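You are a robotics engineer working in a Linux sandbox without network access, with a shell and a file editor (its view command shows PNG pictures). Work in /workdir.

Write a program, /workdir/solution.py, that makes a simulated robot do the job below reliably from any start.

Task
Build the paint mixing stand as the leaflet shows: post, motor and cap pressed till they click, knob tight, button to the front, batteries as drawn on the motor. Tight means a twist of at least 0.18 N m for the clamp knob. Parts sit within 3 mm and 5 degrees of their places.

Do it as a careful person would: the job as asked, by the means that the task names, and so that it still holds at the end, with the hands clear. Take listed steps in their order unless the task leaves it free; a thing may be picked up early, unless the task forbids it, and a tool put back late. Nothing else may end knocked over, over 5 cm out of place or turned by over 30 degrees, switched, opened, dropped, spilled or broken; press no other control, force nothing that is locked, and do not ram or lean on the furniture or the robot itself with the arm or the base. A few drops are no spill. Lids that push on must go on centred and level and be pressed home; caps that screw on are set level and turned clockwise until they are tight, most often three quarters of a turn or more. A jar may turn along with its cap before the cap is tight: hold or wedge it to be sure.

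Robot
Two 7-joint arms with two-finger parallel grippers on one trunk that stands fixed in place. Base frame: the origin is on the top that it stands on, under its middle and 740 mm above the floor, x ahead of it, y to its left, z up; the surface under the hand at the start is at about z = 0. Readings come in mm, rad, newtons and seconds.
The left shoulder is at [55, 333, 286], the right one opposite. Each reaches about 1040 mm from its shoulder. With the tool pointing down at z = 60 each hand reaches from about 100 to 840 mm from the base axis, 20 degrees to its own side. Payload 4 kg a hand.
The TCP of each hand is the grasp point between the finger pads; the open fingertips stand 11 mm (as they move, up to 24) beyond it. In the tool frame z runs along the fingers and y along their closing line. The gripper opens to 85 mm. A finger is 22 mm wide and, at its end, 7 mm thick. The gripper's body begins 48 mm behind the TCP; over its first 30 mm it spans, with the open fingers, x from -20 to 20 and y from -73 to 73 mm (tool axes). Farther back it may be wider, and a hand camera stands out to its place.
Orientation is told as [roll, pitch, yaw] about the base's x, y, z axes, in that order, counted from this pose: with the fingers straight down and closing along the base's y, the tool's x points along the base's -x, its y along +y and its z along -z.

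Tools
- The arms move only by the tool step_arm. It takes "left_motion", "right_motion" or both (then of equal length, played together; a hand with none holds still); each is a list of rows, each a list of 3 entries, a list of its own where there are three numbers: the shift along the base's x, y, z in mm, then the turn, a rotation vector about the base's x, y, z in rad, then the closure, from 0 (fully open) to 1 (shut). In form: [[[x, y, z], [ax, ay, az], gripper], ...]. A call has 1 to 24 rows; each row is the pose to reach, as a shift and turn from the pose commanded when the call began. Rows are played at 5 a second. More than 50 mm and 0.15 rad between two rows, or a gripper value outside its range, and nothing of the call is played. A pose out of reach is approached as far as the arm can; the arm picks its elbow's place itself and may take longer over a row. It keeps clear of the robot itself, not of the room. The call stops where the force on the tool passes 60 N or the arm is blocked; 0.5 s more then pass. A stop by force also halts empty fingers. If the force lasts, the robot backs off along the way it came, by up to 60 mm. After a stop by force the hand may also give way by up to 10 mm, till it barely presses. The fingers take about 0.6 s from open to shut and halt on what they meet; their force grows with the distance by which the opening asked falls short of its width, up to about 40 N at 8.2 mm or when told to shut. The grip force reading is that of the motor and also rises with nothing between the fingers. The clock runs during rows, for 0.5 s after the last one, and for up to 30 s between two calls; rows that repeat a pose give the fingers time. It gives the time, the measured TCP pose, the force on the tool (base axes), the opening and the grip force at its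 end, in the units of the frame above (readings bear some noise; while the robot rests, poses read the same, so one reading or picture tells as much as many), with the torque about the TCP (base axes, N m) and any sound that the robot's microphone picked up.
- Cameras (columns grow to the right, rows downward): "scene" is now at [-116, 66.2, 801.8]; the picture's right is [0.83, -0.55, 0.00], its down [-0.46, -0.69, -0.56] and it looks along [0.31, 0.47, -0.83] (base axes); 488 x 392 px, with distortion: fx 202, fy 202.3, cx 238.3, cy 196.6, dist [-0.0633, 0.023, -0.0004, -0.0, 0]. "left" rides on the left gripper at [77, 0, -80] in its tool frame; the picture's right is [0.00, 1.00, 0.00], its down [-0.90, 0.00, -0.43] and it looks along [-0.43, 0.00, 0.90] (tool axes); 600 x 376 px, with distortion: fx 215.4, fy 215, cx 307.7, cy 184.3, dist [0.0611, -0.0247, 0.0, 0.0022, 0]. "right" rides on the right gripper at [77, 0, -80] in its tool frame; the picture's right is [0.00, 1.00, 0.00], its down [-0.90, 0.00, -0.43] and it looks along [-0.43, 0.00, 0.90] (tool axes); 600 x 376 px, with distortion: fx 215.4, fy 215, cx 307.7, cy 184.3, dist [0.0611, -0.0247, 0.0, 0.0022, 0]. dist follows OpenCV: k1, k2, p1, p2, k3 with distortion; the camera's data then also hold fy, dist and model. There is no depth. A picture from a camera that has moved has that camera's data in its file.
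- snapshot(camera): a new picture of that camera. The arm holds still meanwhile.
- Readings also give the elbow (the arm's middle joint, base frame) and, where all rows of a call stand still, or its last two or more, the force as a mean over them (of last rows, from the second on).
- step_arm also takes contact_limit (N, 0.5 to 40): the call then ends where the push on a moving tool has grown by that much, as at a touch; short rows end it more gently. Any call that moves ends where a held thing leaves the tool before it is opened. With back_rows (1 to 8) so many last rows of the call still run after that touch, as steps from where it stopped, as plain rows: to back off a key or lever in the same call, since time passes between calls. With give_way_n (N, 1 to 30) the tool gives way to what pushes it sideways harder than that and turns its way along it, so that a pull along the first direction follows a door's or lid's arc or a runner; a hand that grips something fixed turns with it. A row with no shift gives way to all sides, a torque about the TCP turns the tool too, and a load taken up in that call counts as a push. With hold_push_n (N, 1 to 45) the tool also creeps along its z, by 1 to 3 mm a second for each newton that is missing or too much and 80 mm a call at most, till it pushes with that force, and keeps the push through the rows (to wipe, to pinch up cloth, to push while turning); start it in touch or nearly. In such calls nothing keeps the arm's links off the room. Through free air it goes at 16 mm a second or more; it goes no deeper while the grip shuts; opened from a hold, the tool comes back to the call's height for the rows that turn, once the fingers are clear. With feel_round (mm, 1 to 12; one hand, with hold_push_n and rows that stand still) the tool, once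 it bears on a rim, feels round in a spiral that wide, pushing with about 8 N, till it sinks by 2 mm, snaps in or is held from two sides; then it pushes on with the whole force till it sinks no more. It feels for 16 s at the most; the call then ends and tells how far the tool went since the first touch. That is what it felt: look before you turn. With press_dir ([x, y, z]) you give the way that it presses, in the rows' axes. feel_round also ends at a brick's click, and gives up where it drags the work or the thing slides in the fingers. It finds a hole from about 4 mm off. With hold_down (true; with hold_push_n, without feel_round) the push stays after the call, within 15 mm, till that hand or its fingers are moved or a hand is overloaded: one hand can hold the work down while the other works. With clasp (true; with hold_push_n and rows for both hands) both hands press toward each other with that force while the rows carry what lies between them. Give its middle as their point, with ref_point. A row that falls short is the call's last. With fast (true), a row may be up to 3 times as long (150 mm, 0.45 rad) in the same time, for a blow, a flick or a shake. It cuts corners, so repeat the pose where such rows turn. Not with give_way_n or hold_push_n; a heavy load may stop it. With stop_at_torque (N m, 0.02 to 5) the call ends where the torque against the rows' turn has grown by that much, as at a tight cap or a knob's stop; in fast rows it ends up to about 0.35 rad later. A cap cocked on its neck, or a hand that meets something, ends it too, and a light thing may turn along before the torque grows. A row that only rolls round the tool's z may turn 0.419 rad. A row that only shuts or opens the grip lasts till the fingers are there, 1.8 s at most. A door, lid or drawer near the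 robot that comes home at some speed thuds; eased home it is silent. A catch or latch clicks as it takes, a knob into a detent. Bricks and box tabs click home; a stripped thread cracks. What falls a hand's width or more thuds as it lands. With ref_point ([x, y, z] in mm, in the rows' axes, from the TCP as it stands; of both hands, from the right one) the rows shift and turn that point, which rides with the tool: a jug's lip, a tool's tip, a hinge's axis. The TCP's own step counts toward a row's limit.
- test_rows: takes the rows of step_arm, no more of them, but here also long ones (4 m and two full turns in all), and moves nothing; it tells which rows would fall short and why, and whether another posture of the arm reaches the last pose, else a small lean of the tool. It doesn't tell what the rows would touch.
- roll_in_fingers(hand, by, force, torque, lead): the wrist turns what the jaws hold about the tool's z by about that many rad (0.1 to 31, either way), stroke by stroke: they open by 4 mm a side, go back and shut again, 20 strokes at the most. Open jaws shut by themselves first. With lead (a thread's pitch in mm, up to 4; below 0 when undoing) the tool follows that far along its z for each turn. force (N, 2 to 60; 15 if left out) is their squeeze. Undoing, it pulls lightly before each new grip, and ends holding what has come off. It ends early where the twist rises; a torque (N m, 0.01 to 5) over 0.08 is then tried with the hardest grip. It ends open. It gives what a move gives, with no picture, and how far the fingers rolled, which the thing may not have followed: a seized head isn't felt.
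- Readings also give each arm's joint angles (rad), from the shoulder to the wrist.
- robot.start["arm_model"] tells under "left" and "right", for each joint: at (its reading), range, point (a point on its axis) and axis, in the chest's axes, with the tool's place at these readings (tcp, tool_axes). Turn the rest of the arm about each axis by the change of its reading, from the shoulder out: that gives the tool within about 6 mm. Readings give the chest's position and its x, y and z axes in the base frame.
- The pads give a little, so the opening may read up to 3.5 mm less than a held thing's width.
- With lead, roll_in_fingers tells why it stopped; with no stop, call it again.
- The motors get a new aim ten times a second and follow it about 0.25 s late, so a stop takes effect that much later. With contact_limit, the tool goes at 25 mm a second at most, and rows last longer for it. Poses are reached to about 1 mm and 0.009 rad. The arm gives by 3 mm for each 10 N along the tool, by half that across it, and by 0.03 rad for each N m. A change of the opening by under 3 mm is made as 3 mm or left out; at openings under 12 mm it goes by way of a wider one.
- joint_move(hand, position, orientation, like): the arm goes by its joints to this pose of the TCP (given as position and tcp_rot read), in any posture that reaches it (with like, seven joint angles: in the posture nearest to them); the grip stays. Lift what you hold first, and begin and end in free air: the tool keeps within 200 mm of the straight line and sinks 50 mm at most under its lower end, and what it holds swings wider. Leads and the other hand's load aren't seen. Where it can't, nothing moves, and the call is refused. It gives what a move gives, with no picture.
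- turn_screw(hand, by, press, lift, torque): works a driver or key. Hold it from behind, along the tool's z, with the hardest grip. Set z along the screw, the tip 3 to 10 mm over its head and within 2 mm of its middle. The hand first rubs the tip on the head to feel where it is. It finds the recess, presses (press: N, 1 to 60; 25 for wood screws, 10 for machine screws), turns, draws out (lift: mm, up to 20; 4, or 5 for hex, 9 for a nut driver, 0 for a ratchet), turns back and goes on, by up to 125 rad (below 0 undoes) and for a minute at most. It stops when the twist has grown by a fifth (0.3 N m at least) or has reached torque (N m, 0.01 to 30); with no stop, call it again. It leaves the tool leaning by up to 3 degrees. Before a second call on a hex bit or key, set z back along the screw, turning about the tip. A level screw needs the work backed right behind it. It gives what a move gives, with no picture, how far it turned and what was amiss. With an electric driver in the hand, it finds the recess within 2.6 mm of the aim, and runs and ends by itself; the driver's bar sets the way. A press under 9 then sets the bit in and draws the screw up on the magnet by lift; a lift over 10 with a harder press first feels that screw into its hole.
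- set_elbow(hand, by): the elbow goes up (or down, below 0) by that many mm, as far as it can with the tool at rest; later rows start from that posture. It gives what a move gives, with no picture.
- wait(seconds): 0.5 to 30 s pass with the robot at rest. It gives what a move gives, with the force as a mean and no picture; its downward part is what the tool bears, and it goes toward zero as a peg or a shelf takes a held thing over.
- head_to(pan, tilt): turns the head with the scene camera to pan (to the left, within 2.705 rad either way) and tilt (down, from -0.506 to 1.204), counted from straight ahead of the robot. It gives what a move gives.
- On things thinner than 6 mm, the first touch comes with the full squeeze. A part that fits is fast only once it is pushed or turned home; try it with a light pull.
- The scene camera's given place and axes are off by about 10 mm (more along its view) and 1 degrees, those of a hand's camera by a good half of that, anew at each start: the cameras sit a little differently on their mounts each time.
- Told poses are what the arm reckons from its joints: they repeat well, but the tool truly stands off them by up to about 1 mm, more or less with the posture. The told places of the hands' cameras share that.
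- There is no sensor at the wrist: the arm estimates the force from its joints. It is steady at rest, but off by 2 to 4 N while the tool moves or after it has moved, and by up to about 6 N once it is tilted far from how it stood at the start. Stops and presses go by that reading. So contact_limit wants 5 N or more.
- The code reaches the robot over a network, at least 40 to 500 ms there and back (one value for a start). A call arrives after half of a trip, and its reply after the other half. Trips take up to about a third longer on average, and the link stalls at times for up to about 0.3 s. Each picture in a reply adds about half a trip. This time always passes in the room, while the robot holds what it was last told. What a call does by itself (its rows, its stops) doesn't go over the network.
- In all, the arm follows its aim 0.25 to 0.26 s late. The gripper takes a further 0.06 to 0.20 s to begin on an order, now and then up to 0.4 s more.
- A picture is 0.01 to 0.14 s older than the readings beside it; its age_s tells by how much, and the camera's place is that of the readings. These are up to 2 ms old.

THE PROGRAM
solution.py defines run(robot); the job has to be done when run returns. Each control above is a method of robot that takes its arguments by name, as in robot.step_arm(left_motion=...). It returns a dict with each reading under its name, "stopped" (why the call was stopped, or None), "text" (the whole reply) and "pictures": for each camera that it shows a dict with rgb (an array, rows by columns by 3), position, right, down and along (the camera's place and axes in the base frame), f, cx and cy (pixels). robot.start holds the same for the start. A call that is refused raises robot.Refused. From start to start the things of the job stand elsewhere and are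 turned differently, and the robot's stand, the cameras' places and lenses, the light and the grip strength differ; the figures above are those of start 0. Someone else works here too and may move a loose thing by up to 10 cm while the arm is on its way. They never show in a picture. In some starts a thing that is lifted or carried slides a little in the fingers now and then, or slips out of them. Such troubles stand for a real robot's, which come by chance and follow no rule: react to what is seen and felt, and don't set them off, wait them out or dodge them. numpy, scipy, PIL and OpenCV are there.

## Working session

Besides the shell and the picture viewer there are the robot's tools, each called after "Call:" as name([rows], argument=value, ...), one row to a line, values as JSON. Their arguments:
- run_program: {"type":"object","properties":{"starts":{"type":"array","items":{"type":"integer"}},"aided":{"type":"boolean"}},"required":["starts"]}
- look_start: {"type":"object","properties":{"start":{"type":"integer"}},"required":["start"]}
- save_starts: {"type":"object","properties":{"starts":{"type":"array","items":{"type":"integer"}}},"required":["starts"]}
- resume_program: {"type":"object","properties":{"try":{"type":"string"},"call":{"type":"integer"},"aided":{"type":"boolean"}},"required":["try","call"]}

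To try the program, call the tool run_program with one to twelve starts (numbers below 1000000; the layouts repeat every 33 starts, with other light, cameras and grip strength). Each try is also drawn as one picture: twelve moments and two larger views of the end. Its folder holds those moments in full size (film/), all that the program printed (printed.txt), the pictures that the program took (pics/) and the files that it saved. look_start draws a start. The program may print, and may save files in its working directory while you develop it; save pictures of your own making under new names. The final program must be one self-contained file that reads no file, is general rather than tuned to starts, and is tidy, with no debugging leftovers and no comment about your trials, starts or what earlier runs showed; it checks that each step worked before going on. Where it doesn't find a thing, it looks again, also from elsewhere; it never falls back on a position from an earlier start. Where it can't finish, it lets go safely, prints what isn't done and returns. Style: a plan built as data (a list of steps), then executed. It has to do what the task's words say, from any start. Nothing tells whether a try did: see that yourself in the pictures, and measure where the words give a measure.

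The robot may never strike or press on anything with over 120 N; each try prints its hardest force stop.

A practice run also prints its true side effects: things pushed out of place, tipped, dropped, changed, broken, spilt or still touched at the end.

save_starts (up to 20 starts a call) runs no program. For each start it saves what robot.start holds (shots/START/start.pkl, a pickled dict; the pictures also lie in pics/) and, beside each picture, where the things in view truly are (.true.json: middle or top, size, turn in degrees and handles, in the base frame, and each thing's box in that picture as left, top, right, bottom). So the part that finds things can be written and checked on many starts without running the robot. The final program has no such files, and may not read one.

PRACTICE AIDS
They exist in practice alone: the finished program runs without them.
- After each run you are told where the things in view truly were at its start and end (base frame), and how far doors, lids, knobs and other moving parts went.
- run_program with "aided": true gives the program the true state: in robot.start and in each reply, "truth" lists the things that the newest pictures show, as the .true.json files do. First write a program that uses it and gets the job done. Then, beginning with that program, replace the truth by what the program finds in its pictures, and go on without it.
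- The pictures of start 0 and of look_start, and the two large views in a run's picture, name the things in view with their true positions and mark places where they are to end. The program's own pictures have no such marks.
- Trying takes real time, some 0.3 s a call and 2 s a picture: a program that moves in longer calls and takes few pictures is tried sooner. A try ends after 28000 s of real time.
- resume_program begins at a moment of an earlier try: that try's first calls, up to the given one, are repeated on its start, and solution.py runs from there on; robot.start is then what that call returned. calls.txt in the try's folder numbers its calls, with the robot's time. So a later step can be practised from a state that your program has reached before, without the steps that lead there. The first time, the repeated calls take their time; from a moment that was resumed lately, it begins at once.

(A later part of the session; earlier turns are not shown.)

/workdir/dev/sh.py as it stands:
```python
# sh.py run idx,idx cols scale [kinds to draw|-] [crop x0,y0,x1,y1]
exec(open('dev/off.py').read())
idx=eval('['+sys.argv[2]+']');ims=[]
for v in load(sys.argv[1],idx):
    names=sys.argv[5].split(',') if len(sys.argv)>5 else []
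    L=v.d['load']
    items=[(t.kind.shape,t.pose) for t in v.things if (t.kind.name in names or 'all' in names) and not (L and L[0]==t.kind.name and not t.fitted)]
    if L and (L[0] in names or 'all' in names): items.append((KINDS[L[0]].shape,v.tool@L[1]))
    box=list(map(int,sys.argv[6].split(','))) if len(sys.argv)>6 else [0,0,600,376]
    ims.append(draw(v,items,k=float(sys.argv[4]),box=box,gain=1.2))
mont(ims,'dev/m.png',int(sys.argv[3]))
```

```bash
cd /workdir; ls runs/017_start4; grep -n "CHECKPOINT\|PRINT\|END" runs/017_start*/log.txt | cut -c1-150; awk '/CHECKPOINT arm/{f=1} f' runs/017_start4/log.txt | cut -c1-200 | head -50
```

```text
calls.txt
ck_arm.pkl
ck_beaker.pkl
ck_knob.pkl
ck_post.pkl
film
film.png
log.txt
pics
printed.txt
shots.bin
solution.py
runs/017_start1/log.txt:40:CHECKPOINT post 57 cpu 33
runs/017_start1/log.txt:73:CHECKPOINT beaker 81 cpu 36
runs/017_start1/log.txt:100:CHECKPOINT arm 101 cpu 38
runs/017_start1/log.txt:132:CHECKPOINT knob 126 cpu 40
runs/017_start1/log.txt:173:CHECKPOINT whisk 159 cpu 42
runs/017_start1/log.txt:210:CHECKPOINT motor 187 cpu 45
runs/017_start1/log.txt:280:CHECKPOINT left battery 246 cpu 80
runs/017_start1/log.txt:311:CHECKPOINT right battery 269 cpu 83
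runs/017_start1/log.txt:341:CHECKPOINT cap 292 cpu 84
runs/017_start1/log.txt:376:PRINT The paint mixing stand is built.
runs/017_start1/log.txt:377:END cpu 86 rss 240
runs/017_start22/log.txt:42:CHECKPOINT post 59 cpu 32
runs/017_start22/log.txt:75:CHECKPOINT beaker 83 cpu 35
runs/017_start22/log.txt:102:CHECKPOINT arm 103 cpu 38
runs/017_start22/log.txt:146:CHECKPOINT knob 136 cpu 41
runs/017_start22/log.txt:253:PRINT knob: the knob does not find its way in
runs/017_start22/log.txt:364:PRINT knob: the knob does not find its way in
runs/017_start22/log.txt:372:PRINT knob: the knob is not where it was
runs/017_start22/log.txt:486:PRINT knob: the knob does not find its way in
runs/017_start22/log.txt:494:PRINT knob: the knob is not where it was
runs/017_start22/log.txt:540:CHECKPOINT whisk 424 cpu 52
runs/017_start22/log.txt:571:CHECKPOINT motor 448 cpu 54
runs/017_start22/log.txt:604:CHECKPOINT left battery 471 cpu 55
runs/017_start22/log.txt:637:CHECKPOINT right battery 496 cpu 58
runs/017_start22/log.txt:666:CHECKPOINT cap 518 cpu 60
runs/017_start22/log.txt:702:PRINT The paint mixing stand is built.
runs/017_start22/log.txt:703:END cpu 61 rss 241
runs/017_start4/log.txt:42:CHECKPOINT post 59 cpu 33
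runs/017_start4/log.txt:79:CHECKPOINT beaker 86 cpu 42
runs/017_start4/log.txt:111:CHECKPOINT arm 111 cpu 45
runs/017_start4/log.txt:217:PRINT arm: the arm does not find its way in
runs/017_start4/log.txt:236:PRINT arm: a move was stopped: stopped in row 6 (right hand): the held thing left the tool; the commanded pose is now the 
runs/017_start4/log.txt:349:PRINT arm: the arm does not find its way in
runs/017_start4/log.txt:412:CHECKPOINT knob 327 cpu 57
runs/017_start4/log.txt:516:PRINT knob: the knob does not find its way in
runs/017_start4/log.txt:520:PRINT knob: the right hand fell short
runs/017_start4/log.txt:523:PRINT knob: the right hand fell short
runs/017_start4/log.txt:526:PRINT knob: the right hand fell short
runs/017_start4/log.txt:529:PRINT knob: the right hand fell short
runs/017_start4/log.txt:532:PRINT knob: the right hand fell short
runs/017_start4/log.txt:535:PRINT knob: the right hand fell short
runs/017_start4/log.txt:538:PRINT knob: the right hand fell short
runs/017_start4/log.txt:541:PRINT Not done: knob, whisk, motor, left battery, right battery, cap
runs/017_start4/log.txt:542:END cpu 61 rss 241
CHECKPOINT arm 111 cpu 45
PLAN arm  r0/0:3.1 0s
#112 t270 joint r   [295.7 186.6 164.2] [   0.6    0.2 -134.1] F [-1.2 -0.3  1. ] w 71.2 0.1
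#113 t271 step_ r 4  [295.8 186.2 255.3] [   0.6    0.3 -134.1] F [-2.  -0.1  0.3] w 71.2 0.0
#114 t275 step_ r 14  [188.1 209.4  99.4] [ -0.2   0.2 -87.8] F [-3.2 -0.3  2.5] w 56.0 0.1
  [32] SEE arm [188.6 210.5  10.2] y-87.5 l0.0 0.79/142 0.79/142 TRUE [188.0, 209.0, 10.0] -88.0 0 0.0
#116 t277 step_ r 3 {'contact_limit': 9} [188.6 209.9  55.2] [ -0.2   0.2 -87.9] F [ 1.  -0.2  2.1] w 56.0 0.0
  [33] SEE arm [189.1 210.2  10.2] y-87.5 l0.0 0.73/160 0.73/160 TRUE [188.0, 209.0, 10.0] -88.0 0 0.0
#118 t279 step_ r 3 {'contact_limit': 9} [189.2 209.4  24.6] [ -0.1  -0.2 -87.6] F [-1.   0.4  3.5] w 56.0 0.1
#119 t281 step_ r 2  [189.2 209.8  25.1] [ -0.1  -0.2 -87.6] F [-0.4  0.7  2.6] w 42.0 36.6
#120 t282 step_ r 3  [188.8 209.8  56. ] [ -0.1  -0.2 -87.6] F [-2.4 -0.3 -1.9] w 42.0 36.5
  [34] HELD arm [189.2 209.8  40.1] y-87.4 l0.2 0.73 0.74 slid [0.  0.4 1. ] [-0.1 -0.  -0.2] TRUE [189.0, 209.0, 41.0] -88.0 0 31.0
#122 t286 step_ r 15  [296.2 235.7 194. ] [ -0.1   0.  -89.4] F [-2.1 -0.5  1.6] w 42.0 36.4
#123 t288 step_ r 3  [296.2 235.9 215.3] [ -0.1   0.  -89.9] F [-1.5 -0.5 -1.4] w 42.0 36.7
  [35] HELD arm [296.7 236.4 200.2] y-89.8 l0.6 0.77 0.78 slid [0.3 0.5 0.2] [-0.2  0.6 -0.1] TRUE [295.0, 235.0, 200.0] -90.0 0 190.0
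  [35] SEE base [296.5 226.6  24. ] y-90.0 l0.0 0.80/28 0.79/28 TRUE [295.0, 225.0, 24.0] -90.0 0 0.0
#125 t289 step_ r 3  [295.8 236.2 184.7] [ -0.3  -0.8 -89.9] F [-2.1 -2.1  2.7] w 42.0 37.4
  [36] HELD arm [296.2 236.5 169.7] y-89.9 l0.3 0.73 0.73 slid [0.4 0.5 0.1] [-0.2  0.6 -0. ] TRUE [295.0, 235.0, 170.0] -90.0 1 159.0
  [36] SEE base [296.1 226.5  24. ] y-90.0 l0.0 0.78/32 0.78/32 TRUE [295.0, 225.0, 24.0] -90.0 0 0.0
  approach arm proud 31.5 off [0.1 0.3]
#127 t290 step_ r 2  [295.1 236.2 182.6] [ -0.3  -0.7 -89.9] F [-0.6 -1.8  1.7] w 42.0 36.6
#128 t293 step_ r 13 {'contact_limit': 6} [295.4 235.5 164.5] [  0.2  -0.1 -89.9] F [-0.6  0.8  0. ] w 42.0 36.9 stopped in row 13 (right
  hold_on arm proud 11.3 off [-0.1 -0.1]
#129 t294 step_ r 2  [295.3 236.  167.5] [ -0.4  -1.  -90.3] F [-1.1  0.9 -0.9] w 42.0 37.2
  [37] HELD arm [295.7 236.3 152.6] y-90.3 l0.3 0.74 0.74 slid [ 0.3  0.5 -0.1] [-0.1  0.8  0. ] TRUE [295.0, 235.0, 152.0] -90.0 1 141.0
  [37] SEE base [293.  226.8  24. ] y-90.1 l0.0 0.70/76 0.70/79 TRUE [295.0, 225.0, 24.0] -90.0 0 0.0
#131 t296 step_ r 2  [292.1 236.7 167.4] [ -0.4  -0.9 -90.3] F [0.1 0.4 1.8] w 42.0 36.5
#132 t297 step_ r 6 {'contact_limit': 6} [292.3 236.8 167.1] [ -0.1  -0.6 -90.2] F [-0.4  0.4  2.9] w 42.0 37.0 stopped in row 5 (right 
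  hold_on arm proud 14.0 off [-0.2  0.7]
#133 t298 step_ r 2  [292.4 236.7 169.8] [ -0.3  -1.3 -89.7] F [ 0.1 -0.7  0.6] w 42.0 36.7
#134 t300 step_ r 7 {'contact_limit': 6} [293.1 236.6 168.7] [ -0.1  -0.6 -89.7] F [-0.6 -0.4  1.5] w 42.0 36.4 stopped in row 5 (right 
  hold_on arm proud 15.6 off [0.6 0.5]
#135 t301 step_ r 2  [291.6 236.1 171.6] [ -0.3  -1.2 -90.2] F [-0.6 -0.2  0.8] w 42.0 36.7
#136 t302 step_ r 8 {'contact_limit': 6} [291.9 236.5 168.8] [ -0.2  -0.9 -90.2] F [-1.2  0.2  3.1] w 42.0 36.3 stopped in row 5 (right 
  hold_on arm proud 15.7 off [-0.6  0.3]
#137 t303 step_ r 2  [292.8 236.  171.7] [ -0.3  -1.1 -90.2] F [-2.  -0.3 -0.6] w 42.0 36.8
#138 t305 step_ r 8 {'contact_limit': 6} [293.  236.4 168.7] [ -0.2  -0.8 -90.2] F [-1.6 -0.7  2.8] w 42.0 35.9 stopped in row 5 (right 
  hold_on arm proud 15.6 off [0.5 0.2]
#139 t306 step_ r 2  [292.  234.5 171.8] [ -0.2  -0.9 -90.2] F [-0.1  0.9  0.5] w 42.0 37.2
#140 t308 step_ r 8 {'contact_limit': 6} [292.2 234.9 168.3] [ -0.1  -0.6 -90.2] F [0.2 0.2 3.7] w 42.0 36.3 stopped in row 5 (right 
  hold_on arm proud 15.2 off [-0.3 -1.2]
#141 t309 step_ r 2  [291.6 236.6 171.5] [ -0.1  -0.6 -90.2] F [0.7 0.5 1.4] w 42.0 36.7
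#142 t310 step_ r 8 {'contact_limit': 6} [291.8 236.6 168.3] [ -0.1  -0.5 -89.9] F [ 1.  -0.3  3.1] w 42.0 36.9 stopped in row 5 (right 
  hold_on arm proud 15.2 off [-0.7  0.5]
#143 t311 step_ r 2  [293.  237.  170.8] [ -0.4  -1.2 -89.9] F [-0.5  1.3 -0.1] w 42.0 36.7
#144 t313 step_ r 8 {'contact_limit': 6} [293.3 237.  168.6] [ -0.2  -0.8 -89.9] F [-1.   0.3  1.8] w 42.0 36.3 stopped in row 5 (right 
  hold_on arm proud 15.5 off [0.8 0.8]
#145 t314 step_ r 3  [292.4 235.7 171.8] [ -0.1  -1.1 -90.2] F [-0.2  0.2  1.1] w 42.0 36.8
#146 t316 step_ r 8 {'contact_limit': 6} [292.6 236.3 168.8] [ -0.1  -1.  -90.2] F [-2.1 -1.2  3.7] w 42.0 36.7 stopped in row 5 (right 
  hold_on arm proud 15.7 off [0.1 0. ]
```

```bash
cd /workdir; awk '/CHECKPOINT knob/{f=1} f' runs/017_start22/log.txt | cut -c1-200 | head -42
```

```text
CHECKPOINT knob 136 cpu 41
PLAN knob  l0/0:3.0 0s
#137 t313 step_ r 22  [ 318.7 -600.9  389.1] [ -0.2  -0.1 170.9] F [-0.9  0.5  0.1] w 84.8 0.1
#138 t316 joint r   [ 319.2 -600.6  389.8] [ -0.3  -0.1 171. ] F [ 0.3 -1.4 -0.6] w 85.2 0.0
#139 t321 step_ l 21  [349.8 368.4 105.1] [-0.1  0.4 61.2] F [-0.3  0.3  0.6] w 43.5 0.1
#140 t323 joint l   [348.7 368.2 105. ] [ 0.1  0.1 61.1] F [-0.6  0.5 -0.3] w 43.5 0.1
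  [39] SEE knob [348.5 368.4   9.5] y61.3 l0.0 0.71/30 0.72/30 TRUE [349.0, 369.0, 10.0] -92.0 0 0.0
#142 t326 step_ l 3 {'contact_limit': 9} [348.9 368.4  60.7] [ 0.2  0.1 61.1] F [-0.1 -1.1 -0.2] w 43.5 0.1
  [40] SEE knob [348.6 368.4   9.5] y61.4 l0.0 0.61/36 0.62/37 TRUE [349.0, 369.0, 10.0] -92.0 0 0.0
#144 t328 step_ l 3 {'contact_limit': 9} [349.  368.5  30.3] [-0.1 -0.1 61.5] F [-1.   0.3 -1. ] w 43.5 0.1
#145 t329 step_ l 2  [348.8 368.6  30.2] [-0.1 -0.1 61.5] F [-1.2  0.3 -0.8] w 30.4 45.2
#146 t330 step_ l 3  [348.9 368.2  60.2] [-0.1 -0.1 61.5] F [-0.9  0.8 -1.2] w 30.4 45.1
  [41] HELD knob [348.1 367.2  38.9] y61.5 l30.6 0.60 0.70 slid [11.9  0.2  3.4] [ -0.3 -30.5  -0.1] TRUE [349.0, 369.0, 40.0] -92.0 0 30.0
#148 t335 step_ l 17  [302.9 193.1 198.8] [-0.4 30.6 44.8] F [0.3 0.2 0.2] w 30.4 45.0
#149 t336 step_ l 3  [304.7 193.4 217.4] [-0.4 30.4 44.4] F [-0.5  1.7 -1.6] w 30.4 45.0
  [42] HELD knob [296.1 185.2 200.2] y44.6 l0.2 0.70 0.74 slid [12.1  0.2  2.9] [ -0.2 -30.6  -0. ] TRUE [298.0, 186.0, 199.0] -106.0 30 181.0
  [42] SEE post [295.1 184.9  86. ] y89.7 l0.0 0.00/0 0.00/0 TRUE [295.0, 185.0, 86.0] 180.0 0 18.0
#151 t338 step_ l 3  [303.3 193.  186.7] [-0.4 30.4 44.4] F [ 0.6  0.2 -0.8] w 30.4 45.2
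  [43] HELD knob [294.7 184.8 169.5] y44.6 l0.3 0.69 0.73 slid [12.1  0.2  3. ] [ -0.2 -30.6  -0. ] TRUE [297.0, 186.0, 169.0] -106.0 30 150.0
  [43] SEE post [295.1 184.9  86. ] y89.7 l0.0 0.00/0 0.00/0 TRUE [295.0, 185.0, 86.0] 180.0 0 18.0
  approach knob proud 17.7 off [-0.3 -0. ]
#153 t339 step_ l 2  [303.8 193.1 184.3] [-0.1 30.7 44.5] F [ 0.5  1.2 -1.5] w 30.4 44.9
#154 t340 step_ l 6 {'contact_limit': 6} [304.  193.1 182. ] [-0.1 30.7 44.5] F [ 0.7  2.2 -1.1] w 30.4 44.6 stopped in row 4 (left h
  hold_on knob proud 13.1 off [0.2 0.1]
#155 t342 step_ l 2  [303.8 193.3 185.1] [-0.1 30.7 45. ] F [ 0.   1.5 -1.3] w 30.4 44.2
  [44] HELD knob [295.1 185.1 167.9] y45.0 l0.2 0.70 0.75 slid [12.1  0.3  3. ] [ -0.2 -30.6  -0. ] TRUE [297.0, 186.0, 167.0] -105.0 31 149.0
  [44] SEE post [295.1 184.9  86. ] y89.7 l0.0 0.00/0 0.00/0 TRUE [295.0, 185.0, 86.0] 180.0 0 18.0
#157 t343 step_ l 2  [303.7 193.3 185. ] [-0.5 30.4 44.8] F [-0.3  1.7 -1.6] w 30.4 44.6
#158 t344 step_ l 6 {'contact_limit': 6} [303.8 193.3 182.1] [-0.5 30.3 44.8] F [-0.3  1.6 -0.5] w 30.4 45.0 stopped in row 5 (left h
  hold_on knob proud 13.1 off [0.3 0.2]
#159 t346 step_ l 2  [303.4 192.3 185. ] [-0.1 30.7 44.5] F [-0.5  1.3 -1.1] w 30.4 44.6
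#160 t347 step_ l 6 {'contact_limit': 6} [303.2 192.4 182.7] [-0.1 30.7 44.5] F [0.1 0.6 0.1] w 30.4 45.0 stopped in row 5 (left h
  hold_on knob proud 13.7 off [-0.6 -0.6]
#161 t348 step_ l 2  [303.7 192.4 185.9] [-0.1 30.7 44.5] F [-0.1  0.1  0. ] w 30.4 44.5
#162 t350 step_ l 6 {'contact_limit': 6} [304.6 192.5 182.2] [-0.1 30.7 44.5] F [ 1.  -0.3 -0.2] w 30.4 44.7 stopped in row 5 (left h
  hold_on knob proud 13.2 off [ 0.8 -0.5]
#163 t351 step_ l 2  [303.2 193.5 185.2] [-0.6 30.6 44.5] F [ 1.4 -1.3 -2.2] w 30.4 44.7
#164 t352 step_ l 6 {'contact_limit': 6} [303.2 193.7 182.3] [-0.6 30.6 44.5] F [ 1.7  0.  -1. ] w 30.4 44.6 stopped in row 5 (left h
  hold_on knob proud 13.3 off [-0.4  0.5]
#165 t354 step_ l 2  [303.8 193.6 185.2] [-0.6 30.6 44.5] F [ 0.8 -0.2 -1.1] w 30.4 44.7
#166 t355 step_ l 6 {'contact_limit': 6} [303.7 193.7 182. ] [-0.3 30.6 44.7] F [ 2.   0.1 -0.4] w 30.4 44.4 stopped in row 5 (left h
  hold_on knob proud 13.0 off [0.  0.6]
```

```bash
cd /workdir; python dev/sh.py 017_start4 35,36,37 2 1.35 all; awk '/CHECKPOINT arm/{f=1} f' runs/017_start4/log.txt | cut -c1-210 | sed -n '104,130p'
```

```text
  hold_on arm proud 13.4 off [ 1.2 -1.4]
  enter arm proud 13.4 off [ 1.2 -1.4]
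#183 t366 step_ r 6  [288.1 236.  207.9] [ -0.3  -3.5 -89.6] F [-2.  -0.4 -0.8] w 42.0 36.4
PRINT arm: the arm does not find its way in
#184 t371 step_ r 21  [188.4 210.5  57.7] [ -0.2  -3.3 -87.6] F [-2.2 -2.2  0. ] w 42.0 37.2
  [39] HELD arm [188.8 209.7  38.9] y-87.5 l0.2 0.64 0.65 slid [-0.7  0.4  4. ] [-0.3  3.5 -0.1] TRUE [188.0, 208.0, 39.0] -88.0 0 28.0
#186 t373 step_ r 3 {'contact_limit': 8} [188.6 210.5  34.8] [ -0.2  -3.2 -87.6] F [-2.6 -0.1  1.6] w 42.0 35.9
#187 t374 step_ r 6 {'contact_limit': 5} [188.6 210.9  28.3] [  0.   -3.7 -87.7] F [-1.9 -0.4  0.7] w 42.0 36.6
#188 t376 step_ r 2  [188.5 210.8  27.2] [  0.   -3.7 -87.7] F [-1.6 -0.9  1.5] w 56.0 0.0
#189 t377 step_ r 5  [189.  215.7 102.7] [  0.   -3.7 -87.6] F [-3.  -0.2  0.1] w 56.0 0.0
  [40] SEE arm [188.9 210.2  10.2] y-87.4 l0.0 0.78/117 0.78/117 TRUE [188.0, 209.0, 10.0] -88.0 0 0.0
PLAN arm  r0/0:2.8 0s
#191 t382 step_ r 15  [188.4 210.3  99.5] [ -0.1  -0.1 -87.2] F [-1.1 -0.4  3.3] w 56.0 0.0
  [41] SEE arm [189.  209.9  10.2] y-87.4 l0.0 0.79/142 0.79/142 TRUE [188.0, 209.0, 10.0] -88.0 0 0.0
#193 t385 step_ r 3 {'contact_limit': 9} [189.2 209.9  55.2] [ -0.1  -0.1 -87.3] F [-2.2 -0.7  2.9] w 56.0 0.0
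  [42] SEE arm [189.1 210.   10.2] y-87.4 l0.0 0.75/159 0.75/159 TRUE [188.0, 209.0, 10.0] -88.0 0 0.0
#195 t387 step_ r 3 {'contact_limit': 9} [189.3 210.2  24.7] [ -0.1  -0.1 -87.2] F [-2.3  0.3  1.6] w 56.0 0.1
#196 t388 step_ r 2  [189.4 210.2  24.7] [ -0.1  -0.1 -87.3] F [-1.   1.3  2.4] w 42.0 36.9
#197 t390 step_ r 3  [188.8 210.7  55.8] [ -0.2  -0.1 -87.3] F [ 0.   0.7 -1.8] w 42.0 36.7
  [43] HELD arm [189.2 210.2  40.1] y-87.3 l0.2 0.73 0.73 slid [-0.4  0.3  0.8] [-0.2 -0.1  0. ] TRUE [188.0, 209.0, 41.0] -87.0 0 31.0
#199 t392 step_ r 14  [189.  209.9 222.5] [ -0.1   0.  -87.3] F [-1.1  1.6 -0.8] w 22.0 0.1 heard: thud stopped in row 6 (right hand): the held thing left the tool; the commanded pose is now the measured one
  approach arm proud 68.5 off [-100.6  -26.9]
PRINT arm: a move was stopped: stopped in row 6 (right hand): the held thing left the tool; the commanded pose is now the measured one
#200 t393 step_ r 2  [189.  210.  222.7] [ -0.1   0.  -87.3] F [-1.1  0.7 -0.6] w 56.0 0.0
#201 t394 step_ r 3  [189.3 210.  253.1] [ -0.1   0.1 -87.2] F [-1.1  0.2 -0.3] w 56.0 0.1
#202 t396 step_ r 4  [189.7 204.4 332.7] [ -0.1   0.3 -89.9] F [-0.5 -0.5 -1.2] w 85.1 0.1
#204 t400 step_ r 18  [296.  147.7 303.9] [  0.  -28.2 149.9] F [-1.8  2.2  0.9] w 85.1 0.0
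```

View /workdir/dev/m.png

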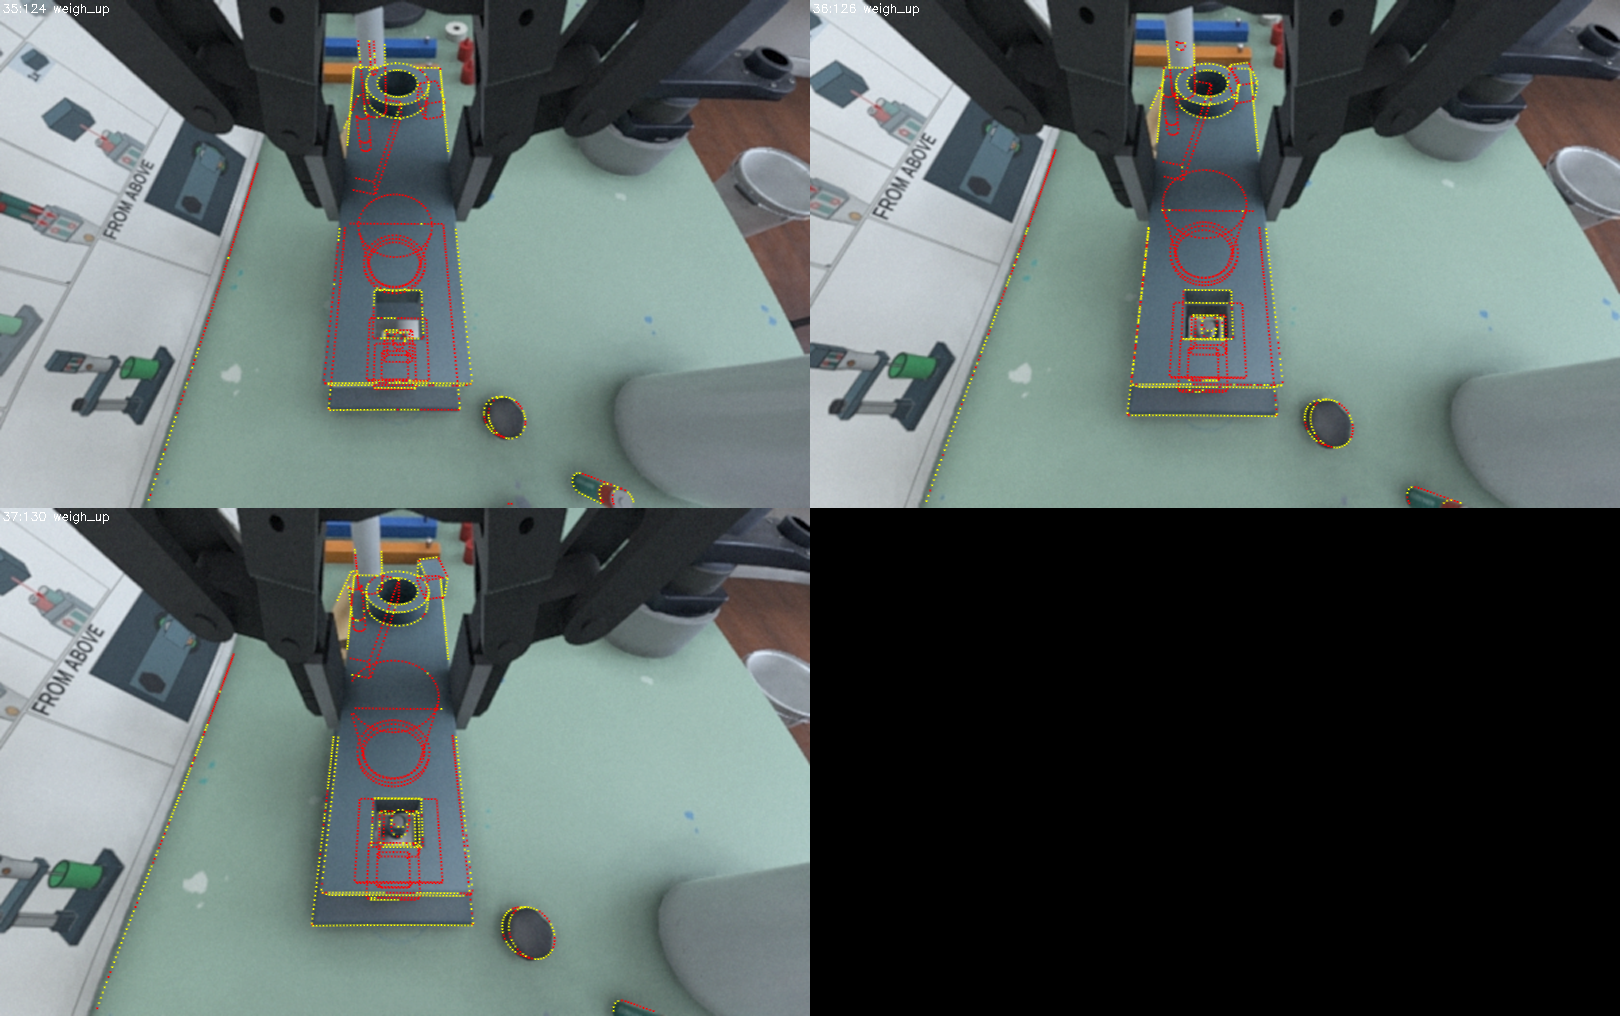

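```bash
cd /workdir; sed -n '386,440p;508,524p' runs/017_start4/log.txt | cut -c1-220
```

```text
#310 t550 step_ r 2  [293.1 235.9 169.7] [ -0.2  -1.1 -89.6] F [-0.9 -0.1 -0.7] w 42.0 37.2
#311 t552 step_ r 7 {'contact_limit': 6} [293.  235.8 166.8] [ -0.2  -0.5 -89.6] F [1.5 0.6 1.1] w 42.0 37.3 stopped in row 6 (right 
  hold_on arm proud 14.0 off [-1.4 -0.5]
#312 t553 step_ r 3  [294.7 236.4 169.2] [  0.   -1.  -89.5] F [ 0.4  0.8 -1. ] w 42.0 37.0
#313 t555 step_ r 7 {'contact_limit': 6} [295.5 236.2 164.1] [  0.   -1.  -89.6] F [-0.3  0.9  0.5] w 42.0 37.1 stopped in row 6 (right 
  hold_on arm proud 11.3 off [ 1.2 -0.3]
#314 t556 step_ r 2  [293.2 235.7 168.4] [ -0.1  -0.5 -89.2] F [-0.9  0.1 -1.4] w 42.0 36.9
#315 t557 step_ r 6 {'contact_limit': 6} [293.4 235.7 166.1] [ -0.1  -0.3 -89.2] F [-1.7 -0.5  1. ] w 42.0 36.7 stopped in row 4 (right 
  hold_on arm proud 13.3 off [-0.9 -0.5]
#316 t558 step_ r 2  [293.4 237.  169.4] [  0.1  -0.7 -89.2] F [-2.2  0.5 -0.3] w 42.0 36.9
#317 t560 step_ r 7 {'contact_limit': 6} [294.  237.1 166.5] [  0.2  -0.6 -89.2] F [-0.9  0.   2.3] w 42.0 36.8 stopped in row 5 (right 
  hold_on arm proud 13.7 off [-0.2  0.8]
#318 t561 step_ r 2  [294.9 236.5 169.2] [ -0.3  -0.8 -89.7] F [-2.2  1.4  0.5] w 42.0 36.2
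#319 t563 step_ r 7 {'contact_limit': 6} [295.6 236.6 165.3] [ -0.3  -0.8 -89.7] F [-1.2  0.8  2.9] w 42.0 36.8 stopped in row 5 (right 
  hold_on arm proud 12.5 off [1.2 0.2]
#320 t564 step_ r 3  [293.2 236.3 168.3] [  0.2  -0.5 -89.2] F [-0.8  1.2  0.3] w 42.0 36.9
#321 t565 step_ r 6 {'contact_limit': 6} [292.9 236.7 166.4] [  0.2  -0.4 -89.2] F [-0.6  0.5  1.4] w 42.0 36.8 stopped in row 5 (right 
  hold_on arm proud 13.6 off [-1.3  0.5]
#322 t567 step_ r 3  [294.8 235.  168.6] [ -0.3  -0.8 -89.7] F [-2.2  0.  -0.1] w 42.0 36.5
#323 t568 step_ r 7 {'contact_limit': 6} [295.5 235.7 158.3] [ -0.3  -0.7 -89.7] F [-0.1  0.8  2.8] w 42.0 37.0
#324 t570 step_ r 4 {'contact_limit': 6} [295.1 235.5 153. ] [  0.1  -0.6 -89.7] F [1.3 1.7 3.2] w 42.0 37.1
  hold_on arm proud 0.2 off [ 0.9 -0.8]
  enter arm proud 0.2 off [ 0.9 -0.8]
#325 t571 step_ r 2  [294.7 235.3 151.8] [  0.1  -0.6 -89.7] F [-0.1  1.   1.3] w 56.0 0.1
#326 t573 step_ r 5  [294.3 236.  227.4] [  0.2  -0.5 -89.7] F [-0.9 -0.6  1.5] w 56.0 0.0
  [63] SITS 0.86/118 [ 0.8 -0.3 -0.9] [ 4.  -0.  -0.3] TRUE [295.0, 234.0, 136.0] -90.0 3 122.0
CHECKPOINT knob 327 cpu 57
PLAN knob  r0/0:2.5 0s
#328 t578 step_ r 14  [203.1 321.6 105.4] [   0.    -0.2 -135.2] F [ 0.3 -0.5  1.8] w 44.1 0.1
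  [64] SEE knob [204.3 322.2   9.5] y-135.3 l0.0 0.59/29 0.59/29 TRUE [203.0, 321.0, 10.0] -109.0 0 0.0
#330 t580 step_ r 3 {'contact_limit': 9} [204.7 321.8  59.6] [   0.1   -0.3 -135.2] F [-1.8  0.4  1.8] w 44.1 0.2
  [65] SEE knob [204.5 321.9   9.5] y-135.1 l0.0 0.56/38 0.56/37 TRUE [203.0, 321.0, 10.0] -109.0 0 0.0
#332 t582 step_ r 3 {'contact_limit': 9} [204.7 321.3  29.3] [   0.1   -0.3 -135.2] F [-3.2  0.2  0.5] w 44.1 0.1
#333 t584 step_ r 2  [204.5 321.3  30.6] [   0.1   -0.3 -135.2] F [-3.6  0.9 -0.3] w 30.4 36.9
#334 t585 step_ r 3  [204.1 321.4  59.7] [   0.    -0.2 -135.2] F [-2.7  0.2 -0.8] w 30.4 36.8
  [66] HELD knob [204.9 321.6  38.1] y-135.1 l22.2 0.53 0.70 slid [8.5 0.4 2.3] [ -0.2 -22.   -0.1] TRUE [203.0, 320.0, 39.0] -109.0 0 29.0
#336 t590 step_ r 19  [288.  279.7 201.3] [  -0.4   22.  -135.2] F [-1.  -0.1  4.1] w 30.4 36.6
#337 t591 step_ r 3  [289.1 279.5 219.3] [  -0.5   22.  -135.3] F [-1.2  0.6  0.1] w 30.4 36.8
  [67] HELD knob [295.4 285.4 199.7] y-135.0 l0.5 0.62 0.60 slid [8.3 0.4 2.1] [ -0.2 -21.6  -0.1] TRUE [294.0, 284.0, 200.0] -107.0 22 183.0
  [67] SEE post [294.9 285.1  86. ] y90.0 l0.0 0.00/0 0.00/0 TRUE [295.0, 285.0, 86.0] -90.0 0 18.0
#339 t592 step_ r 3  [288.5 279.3 189.1] [  -0.4   22.  -135.2] F [-3.3  1.2  3.1] w 30.4 36.4
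  [68] HELD knob [294.8 285.3 169.7] y-135.0 l0.4 0.57 0.64 slid [8.7 0.3 2.1] [ -0.2 -22.4  -0.1] TRUE [293.0, 284.0, 170.0] -107.0 22 153.0
  [68] SEE post [294.9 285.1  86. ] y90.0 l0.0 0.00/0 0.00/0 TRUE [295.0, 285.0, 86.0] -90.0 0 18.0
  approach knob proud 17.9 off [-0.1  0.2]
#341 t594 step_ r 3  [288.2 278.9 186.5] [  -0.2   22.5 -135.1] F [-3.2  0.1  1.9] w 30.4 36.1
#342 t596 step_ r 6 {'contact_limit': 6} [288.  278.5 183. ] [  -0.2   22.3 -135.1] F [-1.9 -1.5  3.9] w 30.4 36.7 stopped in row 6 (right 
  hold_on knob proud 11.8 off [-0.4 -0.6]
#343 t597 step_ r 2  [289.2 279.5 186.8] [  -0.3   22.5 -135.2] F [-3.1 -0.6  1.3] w 30.4 36.9
  [69] HELD knob [295.8 285.6 167.5] y-135.0 l0.3 0.61 0.66 slid [9.  0.4 2.1] [ -0.2 -22.8  -0.1] TRUE [294.0, 284.0, 167.0] -107.0 23 151.0
  [69] SEE post [294.9 285.1  86. ] y90.0 l0.0 0.00/0 0.00/0 TRUE [295.0, 285.0, 86.0] -90.0 0 18.0
#345 t598 step_ r 2  [288.  278.9 185.4] [  -0.1   22.9 -135.1] F [-2.9 -1.2  0.7] w 30.4 37.0
#346 t600 step_ r 5 {'contact_limit': 6} [287.9 279.  183.1] [  -0.1   22.9 -135.1] F [-1.4 -1.7  1.6] w 30.4 36.8 stopped in row 5 (right 
  hold_on knob proud 12.1 off [-0.2  0.1]
#347 t600 step_ r 2  [288.9 280.2 186.1] [  -0.3   22.5 -135.2] F [-0.8 -1.3  2.1] w 30.4 36.6
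#348 t602 step_ r 6 {'contact_limit': 6} [288.2 279.7 183.7] [  -0.3   22.5 -135.2] F [-1.5 -0.9  2.3] w 30.4 36.9 stopped in row 6 (right 
#393 t664 step_ r 3  [286.3 278.9 187. ] [  -0.1   23.3 -135.4] F [-1.8 -0.3  1.1] w 30.4 36.1
#394 t666 step_ r 6 {'contact_limit': 6} [286.6 279.2 182.7] [  -0.2   23.5 -135.4] F [-1.5  0.2  3. ] w 30.4 36.8 stopped in row 6 (right 
  hold_on knob proud 11.8 off [-1.3  0.4]
#395 t667 step_ r 3  [288.3 277.2 185.7] [  -0.3   23.  -135.4] F [-2.1  1.4  1.2] w 30.4 36.7
#396 t669 step_ r 5 {'contact_limit': 6} [287.9 277.3 182.3] [  -0.3   23.  -135.4] F [-2.6  1.3  2.2] w 30.4 36.6 stopped in row 5 (right 
  hold_on knob proud 11.4 off [-0.2 -1.6]
  enter knob proud 11.4 off [-0.2 -1.6]
#397 t670 step_ r 5  [288.2 276.8 208. ] [  -0.4   23.  -135.4] F [-1.6  0.   0.4] w 30.4 37.2
PRINT knob: the knob does not find its way in
#398 t674 step_ r 12  [193.7 262.8 463.9] [  -0.4   23.  -135. ] F [-0.7  0.8  3. ] w 30.4 37.1
#399 t676 step_ r 12  [197.5 315.7 257. ] [  -0.5   23.  -135. ] F [-1.7  0.9  0.6] w 30.4 36.6 right hand out of reach, approached as far as the arm can: row 7 (row 7: the arm would meet the other arm; short by 28.0 mm 
#400 t676 step_ r 11  [197.6 315.8 256.1] [  -0.5   23.  -135. ] F [-2.3  0.4  1. ] w 30.4 36.3 right hand out of reach, approached as far as the arm can: row 1 (row 1: the arm would meet the other arm; short by 7.0 mm a
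PRINT knob: the right hand fell short
#401 t680 step_ r 21  [197.9 315.3 257.2] [   0.    23.4 -135.3] F [-0.8  1.1  1.4] w 30.4 37.0 right hand out of reach, approached as far as the arm can: row 16 (row 16: the arm would meet the other arm; short by 28.0 m
#402 t681 step_ r 11  [198.2 315.3 256.1] [   0.    23.4 -135.3] F [-0.3  1.2  0.5] w 30.4 36.5 right hand out of reach, approached as far as the arm can: row 1 (row 1: the arm would meet the other arm; short by 7.0 mm a
PRINT knob: the right hand fell short
#403 t685 step_ r 21  [197.9 316.2 257.2] [  -0.4   23.  -135.4] F [-2.6 -0.9  0.2] w 30.4 37.0 right hand out of reach, approached as far as the arm can: row 16 (row 16: the arm would meet the other arm; short by 28.0 m
```

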